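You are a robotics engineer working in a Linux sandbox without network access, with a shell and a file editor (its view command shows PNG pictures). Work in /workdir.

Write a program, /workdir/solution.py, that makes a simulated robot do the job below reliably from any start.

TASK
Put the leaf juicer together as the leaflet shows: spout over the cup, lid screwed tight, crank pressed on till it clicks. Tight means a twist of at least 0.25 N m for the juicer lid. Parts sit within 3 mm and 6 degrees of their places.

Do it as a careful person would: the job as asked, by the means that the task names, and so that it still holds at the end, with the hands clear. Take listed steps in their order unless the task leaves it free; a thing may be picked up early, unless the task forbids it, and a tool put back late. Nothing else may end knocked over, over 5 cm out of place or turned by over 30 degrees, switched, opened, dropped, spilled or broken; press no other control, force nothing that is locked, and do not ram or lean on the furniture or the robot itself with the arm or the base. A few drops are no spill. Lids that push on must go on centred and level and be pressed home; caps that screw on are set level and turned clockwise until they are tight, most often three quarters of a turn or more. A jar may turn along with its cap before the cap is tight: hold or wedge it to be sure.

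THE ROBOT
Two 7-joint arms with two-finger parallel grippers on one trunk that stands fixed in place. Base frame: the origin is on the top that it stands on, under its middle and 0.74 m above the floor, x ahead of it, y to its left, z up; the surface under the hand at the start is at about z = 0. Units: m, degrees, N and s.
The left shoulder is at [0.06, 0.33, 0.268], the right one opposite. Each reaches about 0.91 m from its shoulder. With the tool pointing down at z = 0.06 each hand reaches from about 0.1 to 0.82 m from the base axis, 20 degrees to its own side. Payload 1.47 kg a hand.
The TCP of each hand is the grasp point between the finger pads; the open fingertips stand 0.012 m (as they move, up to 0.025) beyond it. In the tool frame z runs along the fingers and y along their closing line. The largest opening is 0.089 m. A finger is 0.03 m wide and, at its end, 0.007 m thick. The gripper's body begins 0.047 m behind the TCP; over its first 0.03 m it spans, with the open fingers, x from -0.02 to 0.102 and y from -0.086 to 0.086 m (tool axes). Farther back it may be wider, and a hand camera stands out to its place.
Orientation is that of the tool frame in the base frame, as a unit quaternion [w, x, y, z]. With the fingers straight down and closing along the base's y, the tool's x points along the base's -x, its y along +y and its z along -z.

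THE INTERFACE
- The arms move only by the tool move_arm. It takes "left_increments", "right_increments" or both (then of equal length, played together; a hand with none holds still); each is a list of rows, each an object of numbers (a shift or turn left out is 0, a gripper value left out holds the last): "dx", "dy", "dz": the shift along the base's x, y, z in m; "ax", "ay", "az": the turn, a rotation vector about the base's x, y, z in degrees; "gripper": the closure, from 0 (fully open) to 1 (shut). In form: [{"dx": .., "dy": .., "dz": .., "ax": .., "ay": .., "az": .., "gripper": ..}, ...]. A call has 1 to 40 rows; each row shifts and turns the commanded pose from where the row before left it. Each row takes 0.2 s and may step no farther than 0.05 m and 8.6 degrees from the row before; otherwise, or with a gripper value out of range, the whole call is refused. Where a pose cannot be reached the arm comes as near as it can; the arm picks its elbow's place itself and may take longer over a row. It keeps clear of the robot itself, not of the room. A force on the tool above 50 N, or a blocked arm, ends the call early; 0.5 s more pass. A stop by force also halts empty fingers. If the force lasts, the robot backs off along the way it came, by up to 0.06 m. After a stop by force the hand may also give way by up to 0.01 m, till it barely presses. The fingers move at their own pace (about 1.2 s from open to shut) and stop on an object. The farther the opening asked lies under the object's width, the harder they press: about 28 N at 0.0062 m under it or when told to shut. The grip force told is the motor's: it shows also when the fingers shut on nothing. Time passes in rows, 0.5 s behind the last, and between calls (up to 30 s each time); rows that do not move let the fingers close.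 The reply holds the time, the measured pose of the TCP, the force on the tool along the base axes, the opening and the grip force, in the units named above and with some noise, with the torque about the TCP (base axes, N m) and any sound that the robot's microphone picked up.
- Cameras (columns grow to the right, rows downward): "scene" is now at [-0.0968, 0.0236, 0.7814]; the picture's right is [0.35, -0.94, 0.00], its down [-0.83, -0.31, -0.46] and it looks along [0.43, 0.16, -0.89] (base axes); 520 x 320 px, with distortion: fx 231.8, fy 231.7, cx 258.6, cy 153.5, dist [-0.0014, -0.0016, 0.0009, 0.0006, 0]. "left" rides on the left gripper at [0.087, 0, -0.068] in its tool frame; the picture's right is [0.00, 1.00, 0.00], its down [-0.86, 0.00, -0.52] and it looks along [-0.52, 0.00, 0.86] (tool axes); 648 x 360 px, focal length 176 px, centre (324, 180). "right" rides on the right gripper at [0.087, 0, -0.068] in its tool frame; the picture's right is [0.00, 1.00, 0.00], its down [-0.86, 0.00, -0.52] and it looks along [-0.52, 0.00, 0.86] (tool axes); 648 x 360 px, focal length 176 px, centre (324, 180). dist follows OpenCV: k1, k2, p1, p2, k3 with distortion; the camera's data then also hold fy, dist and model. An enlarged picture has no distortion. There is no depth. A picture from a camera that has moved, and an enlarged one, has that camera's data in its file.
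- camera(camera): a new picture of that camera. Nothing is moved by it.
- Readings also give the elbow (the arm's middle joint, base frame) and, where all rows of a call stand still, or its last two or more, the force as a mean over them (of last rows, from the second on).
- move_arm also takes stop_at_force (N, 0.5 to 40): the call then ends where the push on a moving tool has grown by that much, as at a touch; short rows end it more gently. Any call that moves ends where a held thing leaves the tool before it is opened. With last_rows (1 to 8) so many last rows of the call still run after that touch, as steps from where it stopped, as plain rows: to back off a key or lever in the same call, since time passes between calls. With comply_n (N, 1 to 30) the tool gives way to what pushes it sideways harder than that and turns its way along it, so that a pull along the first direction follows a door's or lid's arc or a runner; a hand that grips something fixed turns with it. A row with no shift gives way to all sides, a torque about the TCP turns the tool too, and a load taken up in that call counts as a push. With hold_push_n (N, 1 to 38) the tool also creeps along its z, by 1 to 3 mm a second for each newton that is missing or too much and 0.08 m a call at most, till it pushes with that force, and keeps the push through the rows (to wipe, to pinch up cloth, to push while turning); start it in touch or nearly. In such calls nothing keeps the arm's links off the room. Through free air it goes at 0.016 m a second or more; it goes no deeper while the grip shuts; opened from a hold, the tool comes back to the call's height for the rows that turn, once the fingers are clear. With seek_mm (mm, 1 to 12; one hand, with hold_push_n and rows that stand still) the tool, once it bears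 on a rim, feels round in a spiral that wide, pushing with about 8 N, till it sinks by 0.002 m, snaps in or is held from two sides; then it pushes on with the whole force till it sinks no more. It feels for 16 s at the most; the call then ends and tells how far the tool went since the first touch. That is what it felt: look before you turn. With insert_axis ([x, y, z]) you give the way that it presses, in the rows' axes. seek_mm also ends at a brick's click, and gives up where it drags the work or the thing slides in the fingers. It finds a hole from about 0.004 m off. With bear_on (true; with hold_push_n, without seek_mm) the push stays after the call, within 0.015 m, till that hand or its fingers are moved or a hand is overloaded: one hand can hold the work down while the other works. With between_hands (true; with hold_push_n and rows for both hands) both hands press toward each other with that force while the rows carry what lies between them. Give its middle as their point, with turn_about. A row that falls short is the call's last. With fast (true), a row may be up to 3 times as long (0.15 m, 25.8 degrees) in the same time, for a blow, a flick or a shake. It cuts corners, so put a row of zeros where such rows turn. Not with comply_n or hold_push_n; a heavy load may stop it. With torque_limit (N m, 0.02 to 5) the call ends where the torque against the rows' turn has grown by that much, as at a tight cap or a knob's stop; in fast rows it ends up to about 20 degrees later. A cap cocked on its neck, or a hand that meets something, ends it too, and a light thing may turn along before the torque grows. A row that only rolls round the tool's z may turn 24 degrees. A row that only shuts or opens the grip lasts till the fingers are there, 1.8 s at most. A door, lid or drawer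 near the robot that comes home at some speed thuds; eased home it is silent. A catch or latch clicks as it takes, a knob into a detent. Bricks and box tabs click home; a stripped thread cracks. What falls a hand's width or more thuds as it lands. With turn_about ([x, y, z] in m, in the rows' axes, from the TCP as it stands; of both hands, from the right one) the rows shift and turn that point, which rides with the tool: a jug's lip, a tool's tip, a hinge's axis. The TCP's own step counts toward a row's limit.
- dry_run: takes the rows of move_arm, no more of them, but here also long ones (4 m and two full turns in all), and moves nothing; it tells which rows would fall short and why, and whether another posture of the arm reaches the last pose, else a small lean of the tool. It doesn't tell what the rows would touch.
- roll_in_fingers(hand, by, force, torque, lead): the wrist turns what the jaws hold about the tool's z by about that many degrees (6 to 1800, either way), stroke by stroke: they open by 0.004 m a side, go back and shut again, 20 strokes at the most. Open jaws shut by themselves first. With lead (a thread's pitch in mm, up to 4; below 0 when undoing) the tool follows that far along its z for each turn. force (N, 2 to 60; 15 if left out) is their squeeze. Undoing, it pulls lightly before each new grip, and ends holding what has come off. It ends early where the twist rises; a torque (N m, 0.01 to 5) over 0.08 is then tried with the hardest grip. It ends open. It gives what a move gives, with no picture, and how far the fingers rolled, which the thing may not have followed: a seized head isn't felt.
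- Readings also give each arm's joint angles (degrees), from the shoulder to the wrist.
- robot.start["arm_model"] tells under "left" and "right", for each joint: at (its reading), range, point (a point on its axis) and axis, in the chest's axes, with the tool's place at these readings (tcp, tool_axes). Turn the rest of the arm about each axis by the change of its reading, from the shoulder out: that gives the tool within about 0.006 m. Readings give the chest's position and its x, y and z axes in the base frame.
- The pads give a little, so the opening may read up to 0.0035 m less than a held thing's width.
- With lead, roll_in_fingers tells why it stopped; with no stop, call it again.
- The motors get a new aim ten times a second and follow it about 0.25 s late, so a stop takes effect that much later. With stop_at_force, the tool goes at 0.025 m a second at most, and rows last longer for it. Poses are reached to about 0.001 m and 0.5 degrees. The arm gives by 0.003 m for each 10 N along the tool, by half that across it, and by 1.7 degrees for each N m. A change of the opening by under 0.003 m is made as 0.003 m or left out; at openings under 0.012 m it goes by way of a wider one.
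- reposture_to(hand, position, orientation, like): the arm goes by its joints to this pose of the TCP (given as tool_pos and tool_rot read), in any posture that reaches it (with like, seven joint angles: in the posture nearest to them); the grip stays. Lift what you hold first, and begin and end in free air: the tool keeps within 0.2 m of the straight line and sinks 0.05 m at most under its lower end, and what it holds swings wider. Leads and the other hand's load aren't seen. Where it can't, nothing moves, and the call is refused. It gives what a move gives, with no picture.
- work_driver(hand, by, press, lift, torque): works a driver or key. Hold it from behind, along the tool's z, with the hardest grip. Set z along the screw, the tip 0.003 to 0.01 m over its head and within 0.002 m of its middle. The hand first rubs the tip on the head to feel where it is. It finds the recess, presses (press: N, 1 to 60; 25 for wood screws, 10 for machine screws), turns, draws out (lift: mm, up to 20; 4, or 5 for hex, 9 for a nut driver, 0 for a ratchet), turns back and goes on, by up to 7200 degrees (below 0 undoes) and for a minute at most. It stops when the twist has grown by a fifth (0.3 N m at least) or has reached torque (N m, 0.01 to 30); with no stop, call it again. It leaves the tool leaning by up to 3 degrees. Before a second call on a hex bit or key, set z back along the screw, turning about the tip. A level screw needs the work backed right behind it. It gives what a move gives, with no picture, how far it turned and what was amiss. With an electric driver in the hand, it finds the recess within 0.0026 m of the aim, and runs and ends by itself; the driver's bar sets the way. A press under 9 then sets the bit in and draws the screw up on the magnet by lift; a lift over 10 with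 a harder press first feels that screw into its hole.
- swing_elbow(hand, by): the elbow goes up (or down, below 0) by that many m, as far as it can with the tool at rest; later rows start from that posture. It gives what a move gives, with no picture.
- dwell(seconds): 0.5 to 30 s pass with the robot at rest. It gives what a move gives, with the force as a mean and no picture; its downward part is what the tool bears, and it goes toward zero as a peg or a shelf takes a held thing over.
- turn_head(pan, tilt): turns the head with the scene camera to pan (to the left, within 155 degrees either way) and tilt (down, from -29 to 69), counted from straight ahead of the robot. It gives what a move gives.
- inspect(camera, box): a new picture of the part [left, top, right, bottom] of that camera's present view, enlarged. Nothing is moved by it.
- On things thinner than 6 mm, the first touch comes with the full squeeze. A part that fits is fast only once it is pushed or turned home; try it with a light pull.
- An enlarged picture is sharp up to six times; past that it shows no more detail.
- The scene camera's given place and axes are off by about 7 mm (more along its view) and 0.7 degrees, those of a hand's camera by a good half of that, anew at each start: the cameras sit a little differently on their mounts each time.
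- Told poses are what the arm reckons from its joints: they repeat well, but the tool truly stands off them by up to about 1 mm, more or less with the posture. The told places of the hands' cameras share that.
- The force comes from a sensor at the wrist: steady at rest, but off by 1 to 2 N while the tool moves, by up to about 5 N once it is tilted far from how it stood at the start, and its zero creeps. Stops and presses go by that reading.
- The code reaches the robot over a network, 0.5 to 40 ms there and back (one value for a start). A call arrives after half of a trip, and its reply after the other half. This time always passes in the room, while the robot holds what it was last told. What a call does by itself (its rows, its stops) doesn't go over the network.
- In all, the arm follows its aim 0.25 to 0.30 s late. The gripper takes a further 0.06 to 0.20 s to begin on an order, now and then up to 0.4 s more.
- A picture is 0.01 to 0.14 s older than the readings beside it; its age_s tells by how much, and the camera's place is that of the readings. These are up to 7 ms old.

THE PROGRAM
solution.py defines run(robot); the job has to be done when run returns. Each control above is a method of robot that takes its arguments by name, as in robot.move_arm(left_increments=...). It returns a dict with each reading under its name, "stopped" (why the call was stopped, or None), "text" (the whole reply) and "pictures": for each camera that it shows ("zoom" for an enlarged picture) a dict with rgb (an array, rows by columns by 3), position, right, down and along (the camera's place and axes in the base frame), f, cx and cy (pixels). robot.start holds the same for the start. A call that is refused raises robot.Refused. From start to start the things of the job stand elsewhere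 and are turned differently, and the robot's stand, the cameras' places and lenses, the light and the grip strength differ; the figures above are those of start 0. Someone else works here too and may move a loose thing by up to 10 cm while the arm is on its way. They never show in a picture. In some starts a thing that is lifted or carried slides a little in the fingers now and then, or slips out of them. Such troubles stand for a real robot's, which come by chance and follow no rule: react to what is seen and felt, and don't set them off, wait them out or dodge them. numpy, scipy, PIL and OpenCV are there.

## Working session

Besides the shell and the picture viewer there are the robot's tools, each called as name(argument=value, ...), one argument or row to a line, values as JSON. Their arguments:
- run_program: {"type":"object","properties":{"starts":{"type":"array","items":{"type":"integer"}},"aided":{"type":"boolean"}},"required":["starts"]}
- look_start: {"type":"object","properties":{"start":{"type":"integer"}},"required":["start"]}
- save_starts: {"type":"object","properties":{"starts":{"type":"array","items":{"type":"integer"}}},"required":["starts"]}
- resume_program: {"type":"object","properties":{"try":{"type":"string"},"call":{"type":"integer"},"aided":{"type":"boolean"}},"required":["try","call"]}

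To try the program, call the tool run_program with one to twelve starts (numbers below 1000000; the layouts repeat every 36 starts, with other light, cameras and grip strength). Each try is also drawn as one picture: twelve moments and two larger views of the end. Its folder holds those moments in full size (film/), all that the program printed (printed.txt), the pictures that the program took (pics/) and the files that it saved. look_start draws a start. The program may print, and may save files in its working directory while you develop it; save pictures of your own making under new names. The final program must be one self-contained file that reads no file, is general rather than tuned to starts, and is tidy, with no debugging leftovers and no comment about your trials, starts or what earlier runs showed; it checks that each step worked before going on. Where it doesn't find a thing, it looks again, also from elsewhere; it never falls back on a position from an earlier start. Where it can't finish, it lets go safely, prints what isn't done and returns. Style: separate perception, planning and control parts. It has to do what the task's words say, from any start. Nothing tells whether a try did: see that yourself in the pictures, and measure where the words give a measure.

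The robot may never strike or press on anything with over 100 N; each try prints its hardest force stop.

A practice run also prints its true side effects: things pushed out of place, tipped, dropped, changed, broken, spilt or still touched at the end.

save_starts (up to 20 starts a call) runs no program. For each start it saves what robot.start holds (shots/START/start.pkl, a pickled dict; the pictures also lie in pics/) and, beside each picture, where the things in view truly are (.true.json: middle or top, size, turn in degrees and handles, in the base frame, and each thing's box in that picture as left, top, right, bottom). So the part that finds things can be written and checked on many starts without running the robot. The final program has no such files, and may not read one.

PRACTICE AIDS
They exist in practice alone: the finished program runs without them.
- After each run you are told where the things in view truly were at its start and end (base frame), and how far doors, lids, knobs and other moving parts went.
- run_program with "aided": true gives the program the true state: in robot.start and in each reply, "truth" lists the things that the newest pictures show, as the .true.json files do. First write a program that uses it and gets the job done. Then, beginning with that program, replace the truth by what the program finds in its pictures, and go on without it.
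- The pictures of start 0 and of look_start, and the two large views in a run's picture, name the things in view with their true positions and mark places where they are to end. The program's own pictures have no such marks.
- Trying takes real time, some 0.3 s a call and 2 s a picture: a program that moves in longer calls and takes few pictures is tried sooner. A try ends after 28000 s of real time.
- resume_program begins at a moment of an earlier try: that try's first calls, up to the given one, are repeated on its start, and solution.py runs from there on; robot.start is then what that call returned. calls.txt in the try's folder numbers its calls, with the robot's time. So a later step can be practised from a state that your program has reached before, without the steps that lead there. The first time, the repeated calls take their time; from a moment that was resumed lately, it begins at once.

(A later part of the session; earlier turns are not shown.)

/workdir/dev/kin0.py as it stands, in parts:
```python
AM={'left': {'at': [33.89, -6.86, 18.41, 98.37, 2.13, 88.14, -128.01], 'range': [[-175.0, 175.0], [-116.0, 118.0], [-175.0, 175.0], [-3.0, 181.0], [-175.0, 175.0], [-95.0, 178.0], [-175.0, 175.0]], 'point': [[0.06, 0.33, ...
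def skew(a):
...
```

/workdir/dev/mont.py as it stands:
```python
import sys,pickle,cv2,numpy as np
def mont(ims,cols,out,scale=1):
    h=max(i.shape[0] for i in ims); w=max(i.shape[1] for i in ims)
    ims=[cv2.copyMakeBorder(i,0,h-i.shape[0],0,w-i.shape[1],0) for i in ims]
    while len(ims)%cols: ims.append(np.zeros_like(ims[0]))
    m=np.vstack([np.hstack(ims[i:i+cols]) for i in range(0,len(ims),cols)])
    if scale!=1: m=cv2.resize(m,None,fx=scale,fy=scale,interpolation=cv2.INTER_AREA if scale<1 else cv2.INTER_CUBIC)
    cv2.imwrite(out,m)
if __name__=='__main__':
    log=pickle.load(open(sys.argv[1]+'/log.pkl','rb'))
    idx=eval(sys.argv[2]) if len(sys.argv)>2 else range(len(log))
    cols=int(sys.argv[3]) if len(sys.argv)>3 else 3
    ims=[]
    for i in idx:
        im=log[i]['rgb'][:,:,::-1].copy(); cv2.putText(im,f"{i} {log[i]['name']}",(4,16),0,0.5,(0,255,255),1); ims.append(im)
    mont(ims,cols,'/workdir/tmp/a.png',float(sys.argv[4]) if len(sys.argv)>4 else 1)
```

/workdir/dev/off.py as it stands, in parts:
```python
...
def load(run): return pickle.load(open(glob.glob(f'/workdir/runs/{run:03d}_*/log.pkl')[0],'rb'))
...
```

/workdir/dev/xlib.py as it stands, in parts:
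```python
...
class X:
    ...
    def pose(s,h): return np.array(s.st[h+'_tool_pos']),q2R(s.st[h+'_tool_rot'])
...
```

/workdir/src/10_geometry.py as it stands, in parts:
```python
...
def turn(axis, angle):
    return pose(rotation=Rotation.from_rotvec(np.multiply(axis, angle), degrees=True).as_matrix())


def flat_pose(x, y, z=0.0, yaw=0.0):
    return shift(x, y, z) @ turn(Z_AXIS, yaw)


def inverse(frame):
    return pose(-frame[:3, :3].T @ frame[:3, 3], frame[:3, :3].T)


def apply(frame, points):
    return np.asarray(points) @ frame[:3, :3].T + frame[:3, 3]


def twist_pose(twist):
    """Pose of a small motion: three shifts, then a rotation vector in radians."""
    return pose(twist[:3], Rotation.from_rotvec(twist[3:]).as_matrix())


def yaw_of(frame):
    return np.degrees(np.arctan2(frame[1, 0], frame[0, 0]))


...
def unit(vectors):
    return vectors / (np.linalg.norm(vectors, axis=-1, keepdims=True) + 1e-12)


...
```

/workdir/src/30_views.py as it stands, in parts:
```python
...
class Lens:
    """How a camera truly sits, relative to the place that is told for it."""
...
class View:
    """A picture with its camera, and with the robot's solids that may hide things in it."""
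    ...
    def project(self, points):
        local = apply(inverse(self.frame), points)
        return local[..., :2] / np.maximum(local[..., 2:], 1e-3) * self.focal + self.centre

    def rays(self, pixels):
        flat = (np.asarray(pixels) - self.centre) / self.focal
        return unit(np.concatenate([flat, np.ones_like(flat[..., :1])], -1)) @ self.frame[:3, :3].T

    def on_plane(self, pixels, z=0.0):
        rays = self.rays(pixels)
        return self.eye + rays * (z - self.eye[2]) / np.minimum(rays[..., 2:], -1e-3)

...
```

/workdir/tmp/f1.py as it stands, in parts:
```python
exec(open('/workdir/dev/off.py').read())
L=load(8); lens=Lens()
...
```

View /workdir/tmp/b.png

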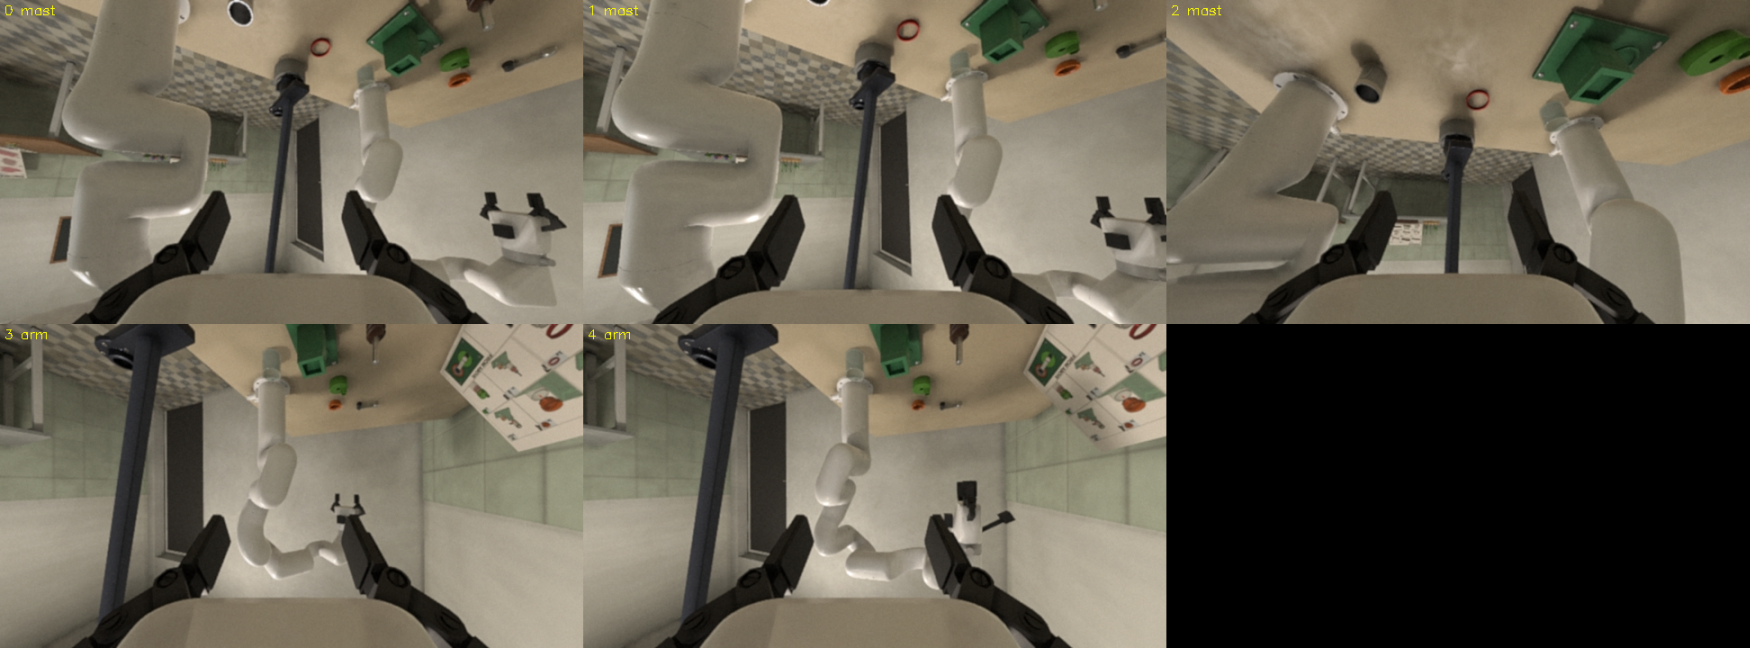

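View /workdir/tmp/a.png

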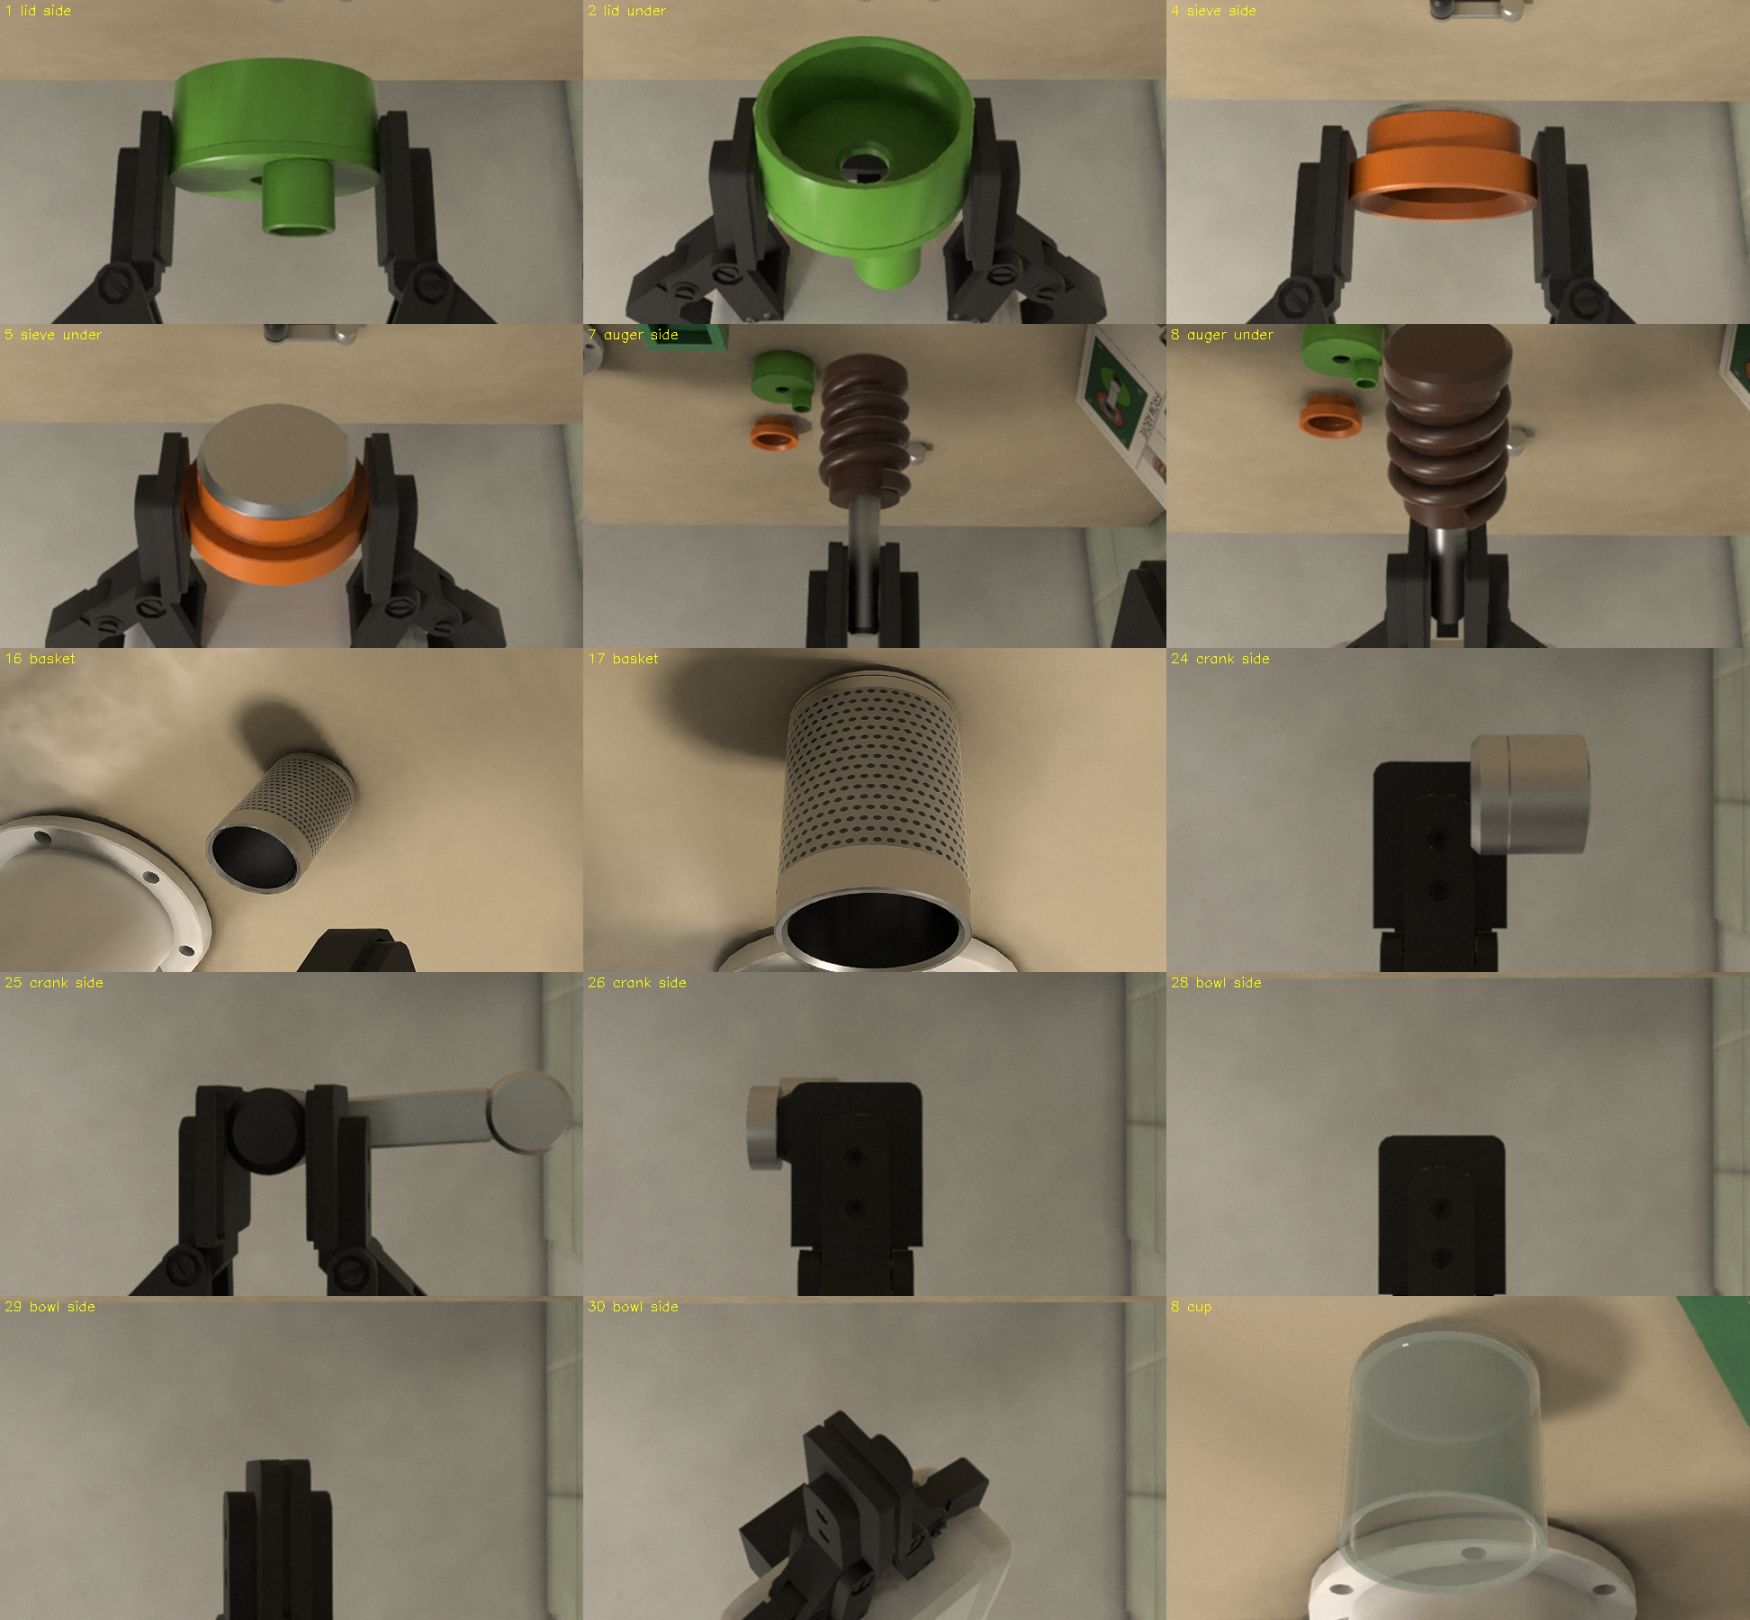

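View /workdir/tmp/sheet0.png

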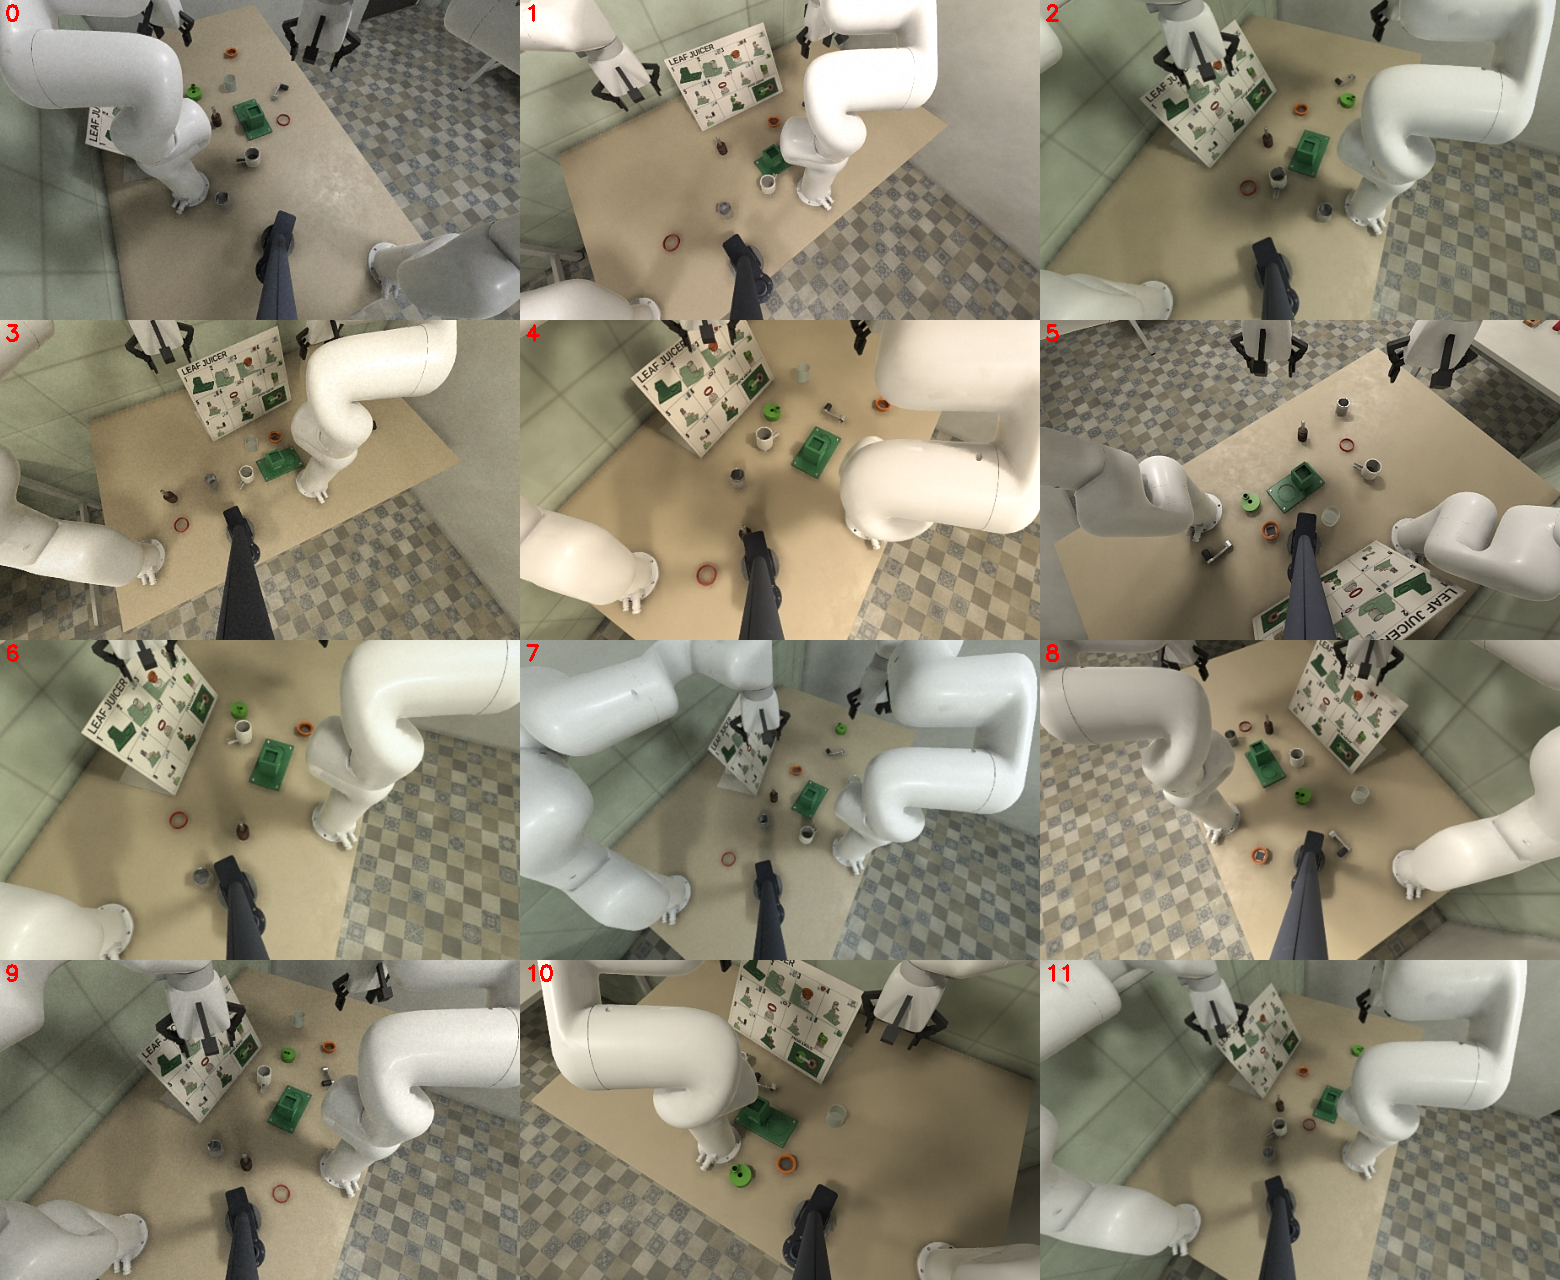

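```bash
cd /workdir; python3 - <<'E'
import pickle,json,glob,numpy as np
np.set_printoptions(precision=3,suppress=True,linewidth=160)
for s in range(36):
    st=pickle.load(open(f'shots/{s}/start.pkl','rb'))
    tr={}
    for f in glob.glob(f'shots/{s}/**/*.true.json',recursive=True):
        d=json.load(open(f))
        for t in (d if isinstance(d,list) else d.get('things',d)): tr[t['name']]=t
    if s==0: print(st.keys()); print(tr['juicer leaflet']); print(st['pictures']['left'].keys(), st['pictures']['scene'].keys())
    if 'juicer leaflet' not in tr: print(s,'no leaflet',len(tr)); continue
    L=tr['juicer leaflet']; a=np.radians(L['yaw']); R=np.array([[np.cos(a),np.sin(a)],[-np.sin(a),np.cos(a)]])
    loc=lambda p:R@(np.array(p[:2])-L['centre'][:2])
    P=np.array([loc(t['centre']) for n,t in tr.items() if n!='juicer leaflet'])
    near=min([-p[1]-0.0965 for p in P if abs(p[0])<0.3],default=9)
    C=np.array([t['centre'][:2] for n,t in tr.items() if n!='juicer leaflet']); D=np.linalg.norm(C[:,None]-C,axis=2)+np.eye(len(C))
    print(s,len(tr),'L',loc([0.06,0.33]),'R',loc([0.06,-0.33]),'parts',P.min(0),P.max(0),'nearest %.3f'%near,'mind %.3f'%D.min(), 'mast %.3f'%np.linalg.norm(C-[-0.03,0],axis=1).min())
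E
```

```text
dict_keys(['stopped', 'text', 'clock', 'left_tool_pos', 'left_tool_rot', 'left_ft_force', 'left_moment', 'left_opening', 'left_grasp_force', 'left_joint angles', 'left_elbow', 'right_tool_pos', 'right_tool_rot', 'right_ft_force', 'right_moment', 'right_opening', 'right_grasp_force', 'right_joint angles', 'right_elbow', 'chest position', 'chest axes', 'head pan, tilt', 'pictures', 'arm_model'])
{'name': 'juicer leaflet', 'centre': [0.221, 0.594, 0.133], 'size': [0.42, 0.193, 0.265], 'yaw': 34.0, 'tilt': 0, 'foot_top_z': [0.0, 0.265], 'box': [313, 0, 648, 152]}
dict_keys(['position', 'right', 'down', 'along', 'f', 'cx', 'cy', 'age_s', 'rgb']) dict_keys(['position', 'right', 'down', 'along', 'f', 'cx', 'cy', 'fy', 'dist', 'model', 'age_s', 'rgb'])
0 9 L [-0.281 -0.129] R [-0.65  -0.676] parts [-0.355 -0.536] [ 0.325 -0.185] nearest 0.088 mind 0.135 mast 0.220
1 9 L [-0.642 -0.605] R [ 0.017 -0.571] parts [-0.485 -0.47 ] [ 0.337 -0.216] nearest 0.120 mind 0.150 mast 0.210
2 9 L [-0.606 -0.227] R [-0.065 -0.606] parts [-0.2   -0.508] [ 0.413 -0.212] nearest 0.115 mind 0.098 mast 0.233
3 9 L [-0.624 -0.386] R [ 0.03  -0.478] parts [-0.476 -0.395] [ 0.401 -0.207] nearest 0.110 mind 0.107 mast 0.227
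4 9 L [-0.584 -0.188] R [-0.093 -0.629] parts [-0.475 -0.493] [ 0.316 -0.181] nearest 0.084 mind 0.117 mast 0.124
5 no leaflet 8
6 9 L [-0.598 -0.079] R [-0.165 -0.577] parts [-0.417 -0.575] [ 0.209 -0.138] nearest 0.041 mind 0.122 mast 0.120
7 9 L [-0.664  0.065] R [-0.354 -0.518] parts [-0.502 -0.509] [ 0.305 -0.08 ] nearest 0.083 mind 0.125 mast 0.208
8 9 L [ 0.068 -0.585] R [ 0.588 -0.179] parts [-0.236 -0.549] [ 0.377 -0.142] nearest 0.046 mind 0.092 mast 0.131
9 9 L [-0.603 -0.139] R [-0.105 -0.572] parts [-0.27  -0.454] [ 0.409 -0.158] nearest 0.105 mind 0.108 mast 0.146
10 8 L [ 0.094 -0.45 ] R [ 0.745 -0.347] parts [-0.173 -0.484] [ 0.315 -0.173] nearest 0.102 mind 0.101 mast 0.182
11 9 L [-0.756 -0.09 ] R [-0.289 -0.556] parts [-0.434 -0.541] [ 0.24  -0.188] nearest 0.092 mind 0.103 mast 0.204
12 9 L [ 0.083 -0.578] R [ 0.524 -0.087] parts [-0.344 -0.465] [ 0.246 -0.206] nearest 0.119 mind 0.110 mast 0.176
13 no leaflet 7
14 9 L [ 0.164 -0.592] R [ 0.597 -0.094] parts [-0.338 -0.566] [ 0.315 -0.152] nearest 0.123 mind 0.088 mast 0.194
15 9 L [-0.699 -0.03 ] R [-0.302 -0.557] parts [-0.559 -0.532] [ 0.189 -0.156] nearest 0.105 mind 0.088 mast 0.088
16 9 L [-0.047 -0.522] R [ 0.607 -0.43 ] parts [-0.288 -0.58 ] [ 0.332 -0.193] nearest 0.097 mind 0.092 mast 0.188
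17 9 L [-0.282 -0.576] R [ 0.377 -0.53 ] parts [-0.488 -0.508] [ 0.34  -0.207] nearest 0.110 mind 0.094 mast 0.161
18 9 L [ 0.205 -0.457] R [0.664 0.018] parts [-0.384 -0.455] [ 0.264 -0.177] nearest 0.080 mind 0.094 mast 0.237
19 8 L [-0.305 -0.501] R [ 0.351 -0.432] parts [-0.198 -0.58 ] [ 0.355 -0.145] nearest 0.220 mind 0.108 mast 0.135
20 9 L [ 0.267 -0.567] R [ 0.709 -0.077] parts [-0.375 -0.463] [ 0.416 -0.174] nearest 0.079 mind 0.110 mast 0.202
21 9 L [-0.35  -0.505] R [ 0.3  -0.62] parts [-0.525 -0.493] [ 0.252 -0.202] nearest 0.105 mind 0.106 mast 0.164
22 8 L [-0.645  0.008] R [-0.257 -0.526] parts [-0.477 -0.471] [ 0.323 -0.131] nearest 0.140 mind 0.099 mast 0.124
23 9 L [ 0.082 -0.597] R [ 0.595 -0.182] parts [-0.214 -0.568] [ 0.507 -0.197] nearest 0.164 mind 0.115 mast 0.116
24 9 L [-0.657 -0.028] R [-0.25  -0.548] parts [-0.404 -0.564] [ 0.227 -0.227] nearest 0.131 mind 0.114 mast 0.123
25 9 L [ 0.124 -0.618] R [ 0.651 -0.221] parts [-0.268 -0.531] [ 0.433 -0.219] nearest 0.122 mind 0.083 mast 0.139
26 9 L [ 0.165 -0.605] R [ 0.623 -0.131] parts [-0.35  -0.547] [ 0.3   -0.181] nearest 0.085 mind 0.101 mast 0.163
27 9 L [-0.645 -0.456] R [ 0.003 -0.582] parts [-0.484 -0.502] [ 0.293 -0.245] nearest 0.159 mind 0.131 mast 0.150
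28 9 L [-0.363 -0.556] R [ 0.277 -0.397] parts [-0.514 -0.427] [ 0.336 -0.21 ] nearest 0.148 mind 0.091 mast 0.145
29 9 L [ 0.121 -0.575] R [ 0.648 -0.178] parts [-0.477 -0.453] [ 0.312 -0.158] nearest 0.062 mind 0.092 mast 0.170
30 8 L [-0.098 -0.524] R [ 0.561 -0.57 ] parts [-0.472 -0.519] [ 0.3   -0.195] nearest 0.098 mind 0.104 mast 0.140
31 9 L [ 0.858 -0.333] R [0.298 0.017] parts [-0.169 -0.47 ] [ 0.465 -0.062] nearest 0.131 mind 0.085 mast 0.192
32 9 L [-0.148 -0.532] R [ 0.507 -0.452] parts [-0.315 -0.443] [ 0.376 -0.149] nearest 0.075 mind 0.091 mast 0.139
33 9 L [ 0.232 -0.552] R [ 0.629 -0.024] parts [-0.253 -0.474] [ 0.381 -0.204] nearest 0.107 mind 0.103 mast 0.121
34 8 L [-0.784 -0.262] R [-0.16  -0.477] parts [-0.537 -0.378] [0.034 0.007] nearest 0.168 mind 0.093 mast 0.182
35 9 L [ 0.138 -0.574] R [ 0.685 -0.205] parts [-0.307 -0.47 ] [ 0.432 -0.17 ] nearest 0.073 mind 0.111 mast 0.151
```

```bash
cd /workdir; cat >> dev/off.py <<'E'
import json
def shot(s):
    st=pickle.load(open(f'/workdir/shots/{s}/start.pkl','rb')); tr={}
    for f in glob.glob(f'/workdir/shots/{s}/**/*.true.json',recursive=True):
        d=json.load(open(f))
        for t in (d if isinstance(d,list) else d.get('things',d)): tr[t['name']]=t
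    return st,tr
def ortho(v,F,xs,ys,res=0.004,z=0):
    X,Y=np.meshgrid(np.arange(*xs,res),np.arange(ys[1],ys[0],-res)); P=apply(F,np.dstack([X,Y,0*X+z]))
    return cv2.remap(v.rgb[:,:,::-1],v.project(P).astype(np.float32),None,cv2.INTER_LINEAR)
E
cat > tmp/o.py <<'E'
exec(open('/workdir/dev/off.py').read())
ims=[]
for s in (0,1,2,3,4,6,7,8,9,12,15,18,22,24,31,33):
    st,tr=shot(s); L=tr['juicer leaflet']; F=flat_pose(*L['centre'][:2],0,L['yaw'])
    im=ortho(View(st['pictures']['scene'],Lens()),F,(-1.1,1.1),(-0.9,0.5),0.005)
    for y in (0,0.1,0.2,0.3): cv2.line(im,(0,int((0.5-y)/0.005)),(30,int((0.5-y)/0.005)),(0,0,255)); cv2.line(im,(200,int((0.5-y)/0.005)),(240,int((0.5-y)/0.005)),(0,0,255))
    cv2.putText(im,str(s),(4,16),0,0.5,(0,255,255),1); ims.append(im)
mont(ims,4,'/workdir/tmp/a.png')
E
python3 tmp/o.py
```

```text
(no output)
```

View /workdir/tmp/a.png

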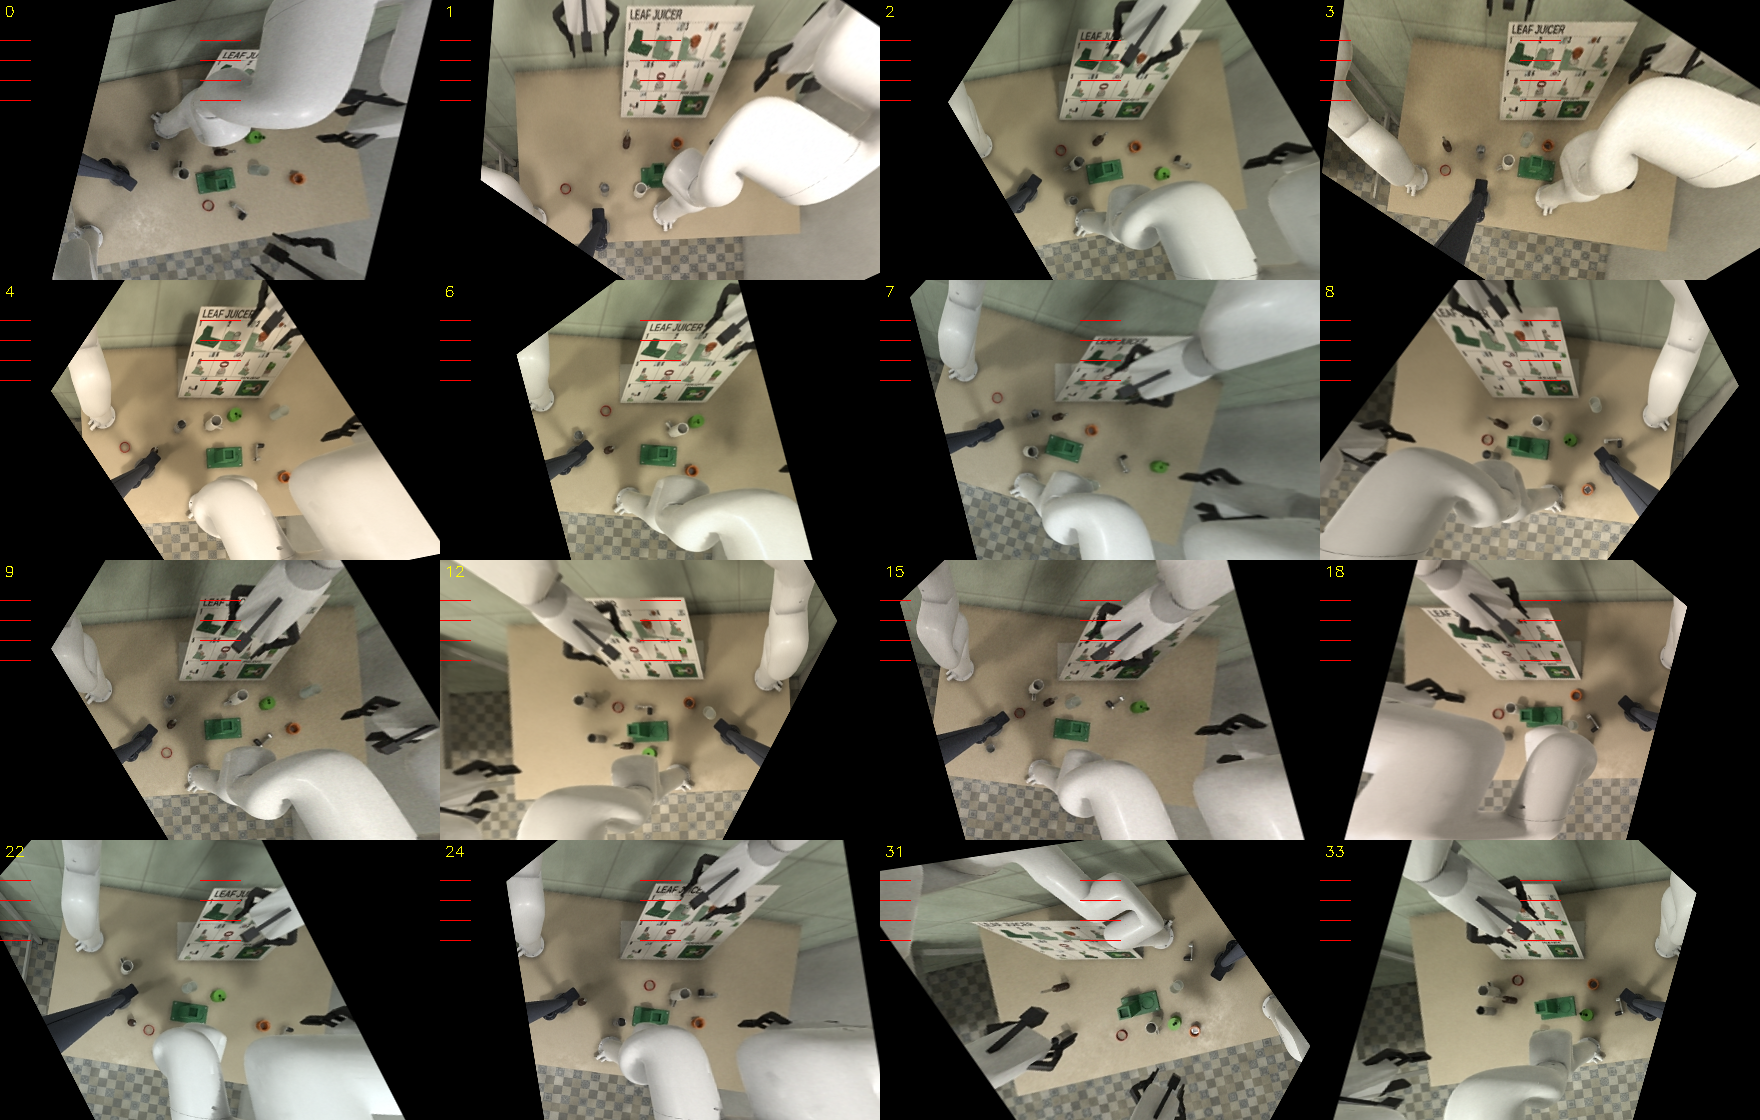

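```bash
cd /workdir; cat > tmp/o.py <<'E'
exec(open('/workdir/dev/off.py').read())
ims=[]
for s in (1,3,8,12):
    st,tr=shot(s)
    im=cv2.resize(st['pictures']['scene']['rgb'][:,:,::-1],None,fx=1.6,fy=1.6,interpolation=cv2.INTER_CUBIC); ims.append(im)
mont(ims,2,'/workdir/tmp/a.png')
E
python3 tmp/o.py
```

```text
(no output)
```

View /workdir/tmp/a.png

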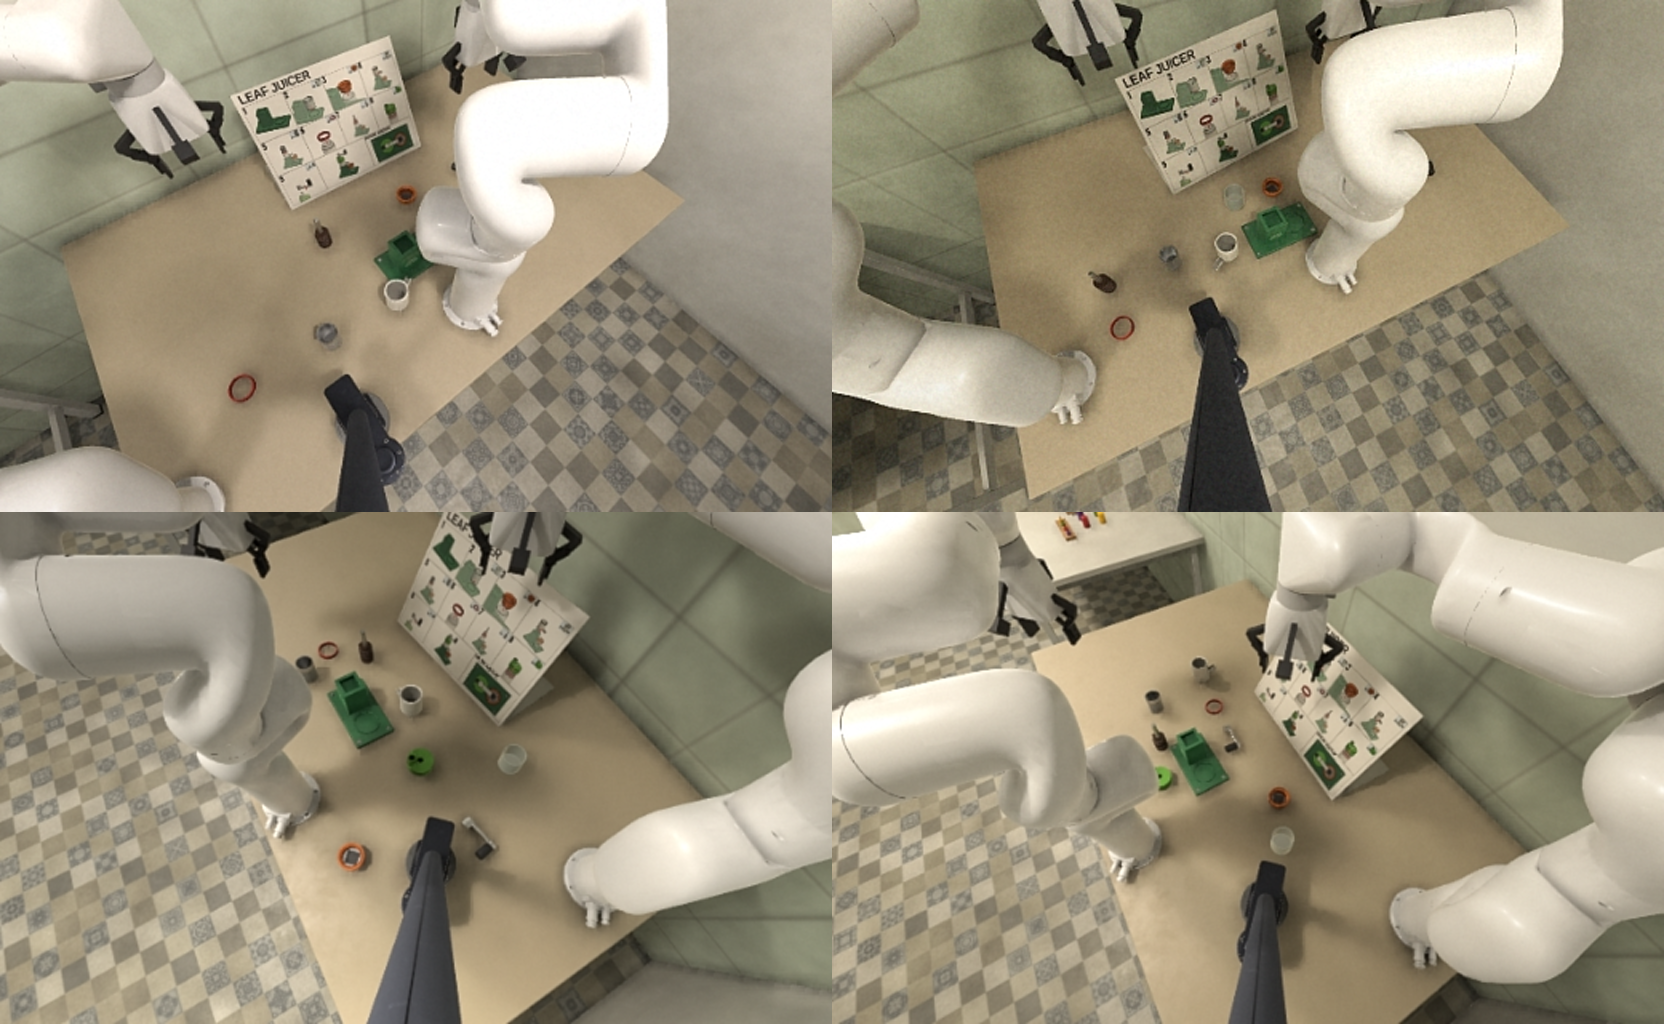

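```bash
cd /workdir; cat > tmp/o.py <<'E'
exec(open('/workdir/dev/off.py').read())
def P(s,uv,off,z):
    st,tr=shot(s); v=View(st['pictures']['scene'],Lens()); L=tr['juicer leaflet']
    return v.on_plane((np.array(uv,float)-off+0.5)/1.6-0.5,z)
for s,off,tab,back,wall in ((1,(0,0),[(62,246),(140,470),(685,202),(410,432)],[(62,246),(440,68)],[(617,258),(830,428)]),(3,(832,0),[(973,163),(1030,499),(1567,224)],[(973,163),(1390,45)],[(1497,270),(1663,458)])):
    T=P(s,tab,off,0);B=P(s,back,off,0);W=P(s,wall,off,-0.74)
    d=B[1]-B[0]; F=flat_pose(*B[0][:2],0,np.degrees(np.arctan2(d[1],d[0])))
    print(s,yaw_of(F));print(apply(inverse(F),T)*1000,apply(inverse(F),W)*1000)
    st,tr=shot(s); print(apply(inverse(F),tr['juicer leaflet']['centre']),tr['juicer leaflet']['yaw'])
    if s==1: print(apply(inverse(flat_pose(*tr['juicer leaflet']['centre'][:2],0,tr['juicer leaflet']['yaw'])),np.vstack([P(s,[(292,209),(421,146)],off,0),P(s,[(231,95),(390,36)],off,0.265)]))*1000)
E
python3 tmp/o.py
```

```text
1 -90.60919892793477
[[   0.      0.      0.  ]
 [  16.17 -614.42    0.  ]
 [1381.72 -868.18    0.  ]
 [ 450.46 -864.07    0.  ]] [[ 1713.89  -825.61  -740.  ]
 [ 1744.92 -1765.69  -740.  ]]
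[ 0.72 -0.17  0.13] -93.0
[[-196.39  -83.08    0.  ]
 [ 225.31  -87.34    0.  ]
 [-195.1    59.79  265.  ]
 [ 223.29   55.62  265.  ]]
3 -94.25294674996293
[[   0.      0.      0.  ]
 [  55.54 -869.16    0.  ]
 [1457.41 -766.91    0.  ]] [[ 1849.59  -798.1   -740.  ]
 [ 1970.56 -1682.93  -740.  ]]
[ 0.69 -0.17  0.13] -82.0
```

```bash
cd /workdir; cat > src/50_arm.py <<'E'


# ======================================================================================
# Planning: the arms' kinematics
# ======================================================================================

# Rods that fill out the right arm when it stands straight up: link, both ends measured from the
# shoulder, radius (mm). The left arm is its mirror image.
ARM_RODS = (
    (0, (0, 0, -250), (0, 0, -130), 52),
    (1, (0, 0, -110), (0, 0, 0), 52),
    (2, (0, 85, 0), (0, 85, 50), 52),
    (2, (0, 70, 80), (0, 0, 130), 50),
    (2, (0, 0, 130), (0, 0, 190), 50),
    (3, (0, 0, 190), (52, 30, 293), 50),
    (4, (52, -60, 293), (-25, -50, 380), 50),
    (4, (-25, -30, 400), (-25, 0, 450), 46),
    (5, (-25, 0, 450), (-25, 0, 560), 44),
    (5, (-25, 30, 570), (-25, 50, 636), 42),
    (6, (-25, -20, 636), (-101, 0, 636), 44),
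    (6, (-101, 0, 620), (-101, 0, 700), 44),
    (7, (-101, 0, 720), (-101, 0, 760), 44),
)


class Arm:
    """One arm's chain. Postures are rows of seven joint angles in radians."""

    def __init__(self, model, chest):
        points = apply(chest, model["point"])
        self.axes = unit(np.array(model["axis"])) @ chest[:3, :3].T
        self.home = chest @ pose(model["tcp"], Rotation.from_matrix(np.transpose(model["tool_axes"])).as_matrix())
        for joint, angle in enumerate(model["at"]):
            undo = pose(points[joint]) @ turn(self.axes[joint], -angle) @ pose(-points[joint])
            points[joint:], self.home = apply(undo, points[joint:]), undo @ self.home
            self.axes[joint:] = self.axes[joint:] @ undo[:3, :3].T
        self.points, self.shoulder = points, points[1]
        self.handed = np.sign(self.axes[0, 2])
        self.limits = np.radians(model["range"]).T
        self.skews = np.cross(np.eye(3), self.axes[:, None])
        balls = [(link, self.shoulder + np.multiply(place, (MM, self.handed * MM, MM)), radius * MM)
                 for link, start, end, radius in ARM_RODS
                 for place in np.linspace(start, end, int(np.linalg.norm(np.subtract(end, start)) / 35) + 2)]
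        self.ball_links, self.ball_centres, self.ball_radii = map(np.array, zip(*balls))

    def links(self, postures):
        """How each link has moved from where it is when the arm stands straight up."""
        moved = np.tile(np.eye(4), (len(postures), 8, 1, 1))
        angles = postures[:, :, None, None]
        spins = np.eye(3) + np.sin(angles) * self.skews + (1 - np.cos(angles)) * (self.skews @ self.skews)
        moved[:, 1:, :3, :3] = spins
        moved[:, 1:, :3, 3] = self.points - (spins @ self.points[..., None])[..., 0]
        for joint in range(1, 7):
            moved[:, joint + 1] = moved[:, joint] @ moved[:, joint + 1]
        return moved

    def tool(self, postures):
        return self.links(postures)[:, 7] @ self.home

    def balls(self, postures):
        moved = self.links(postures)[:, self.ball_links]
        return (moved[..., :3, :3] @ self.ball_centres[..., None])[..., 0] + moved[..., :3, 3]
E
cat > tmp/o.py <<'E'
exec(open('/workdir/dev/off.py').read()); exec(open('/workdir/src/50_arm.py').read())
def drawarm(v,arms,st,scale):
    h,w=v.rgb.shape[:2]; im=cv2.resize(v.rgb[:,:,::-1],None,fx=scale,fy=scale,interpolation=cv2.INTER_CUBIC)
    uv=np.dstack(np.meshgrid(np.arange(w),np.arange(h))).reshape(-1,2); R=v.rays(uv)
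    for hd,a in arms.items():
        C=a.balls(np.radians([st[hd+'_joint angles']]))[0]-v.eye
        b=R@C.T; disc=b*b-(C*C).sum(1)+a.ball_radii**2
        t=np.where((disc>0)&(b>0),b-np.sqrt(abs(disc)),9); lab=np.where(t.min(1)<9,a.ball_links[t.argmin(1)]+1,0).reshape(h,w).astype(np.uint8)
        for l in range(1,9):
            m=cv2.resize((lab==l).astype(np.uint8)*255,im.shape[1::-1])>127
            cs,_=cv2.findContours(m.astype(np.uint8),cv2.RETR_LIST,cv2.CHAIN_APPROX_NONE)
            cv2.drawContours(im,cs,-1,[(0,0,255),(255,0,0),(0,160,0)][l%3],1)
    return im
if __name__=='__main__':
  ims=[]
  st,tr=shot(27); arms={h:Arm(st['arm_model'][h],pose(st['chest position'])) for h in('left','right')}
  print(arms['right'].points-arms['right'].shoulder, arms['right'].axes,arms['right'].home)
  for s in (7,10,12):
    st,tr=shot(s); ims.append(drawarm(View(st['pictures']['scene'],Lens()),arms,st,1.6))
  L=load(7); lens=Lens(); lens.correction=twist_pose(np.array([5.2,-1.1,-12.3,0,0,0])*MM)
  for i in (0,2,4): ims.append(drawarm(View(L[i],lens),arms,L[i]['st'],1.3))
  mont(ims,2,'/workdir/tmp/a.png')
E
python3 tmp/o.py
```

```text
[[ 0.    0.    0.  ]
 [ 0.    0.    0.  ]
 [ 0.   -0.    0.29]
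 [ 0.05  0.    0.29]
 [-0.02 -0.    0.64]
 [-0.02 -0.    0.64]
 [-0.1  -0.    0.73]] [[ 0.  0.  1.]
 [ 0.  1. -0.]
 [-0. -0.  1.]
 [ 0.  1. -0.]
 [ 0. -0.  1.]
 [ 0.  1.  0.]
 [ 0. -0.  1.]] [[-1.   -0.    0.   -0.04]
 [ 0.   -1.   -0.   -0.33]
 [ 0.   -0.    1.    1.15]
 [ 0.    0.    0.    1.  ]]
```

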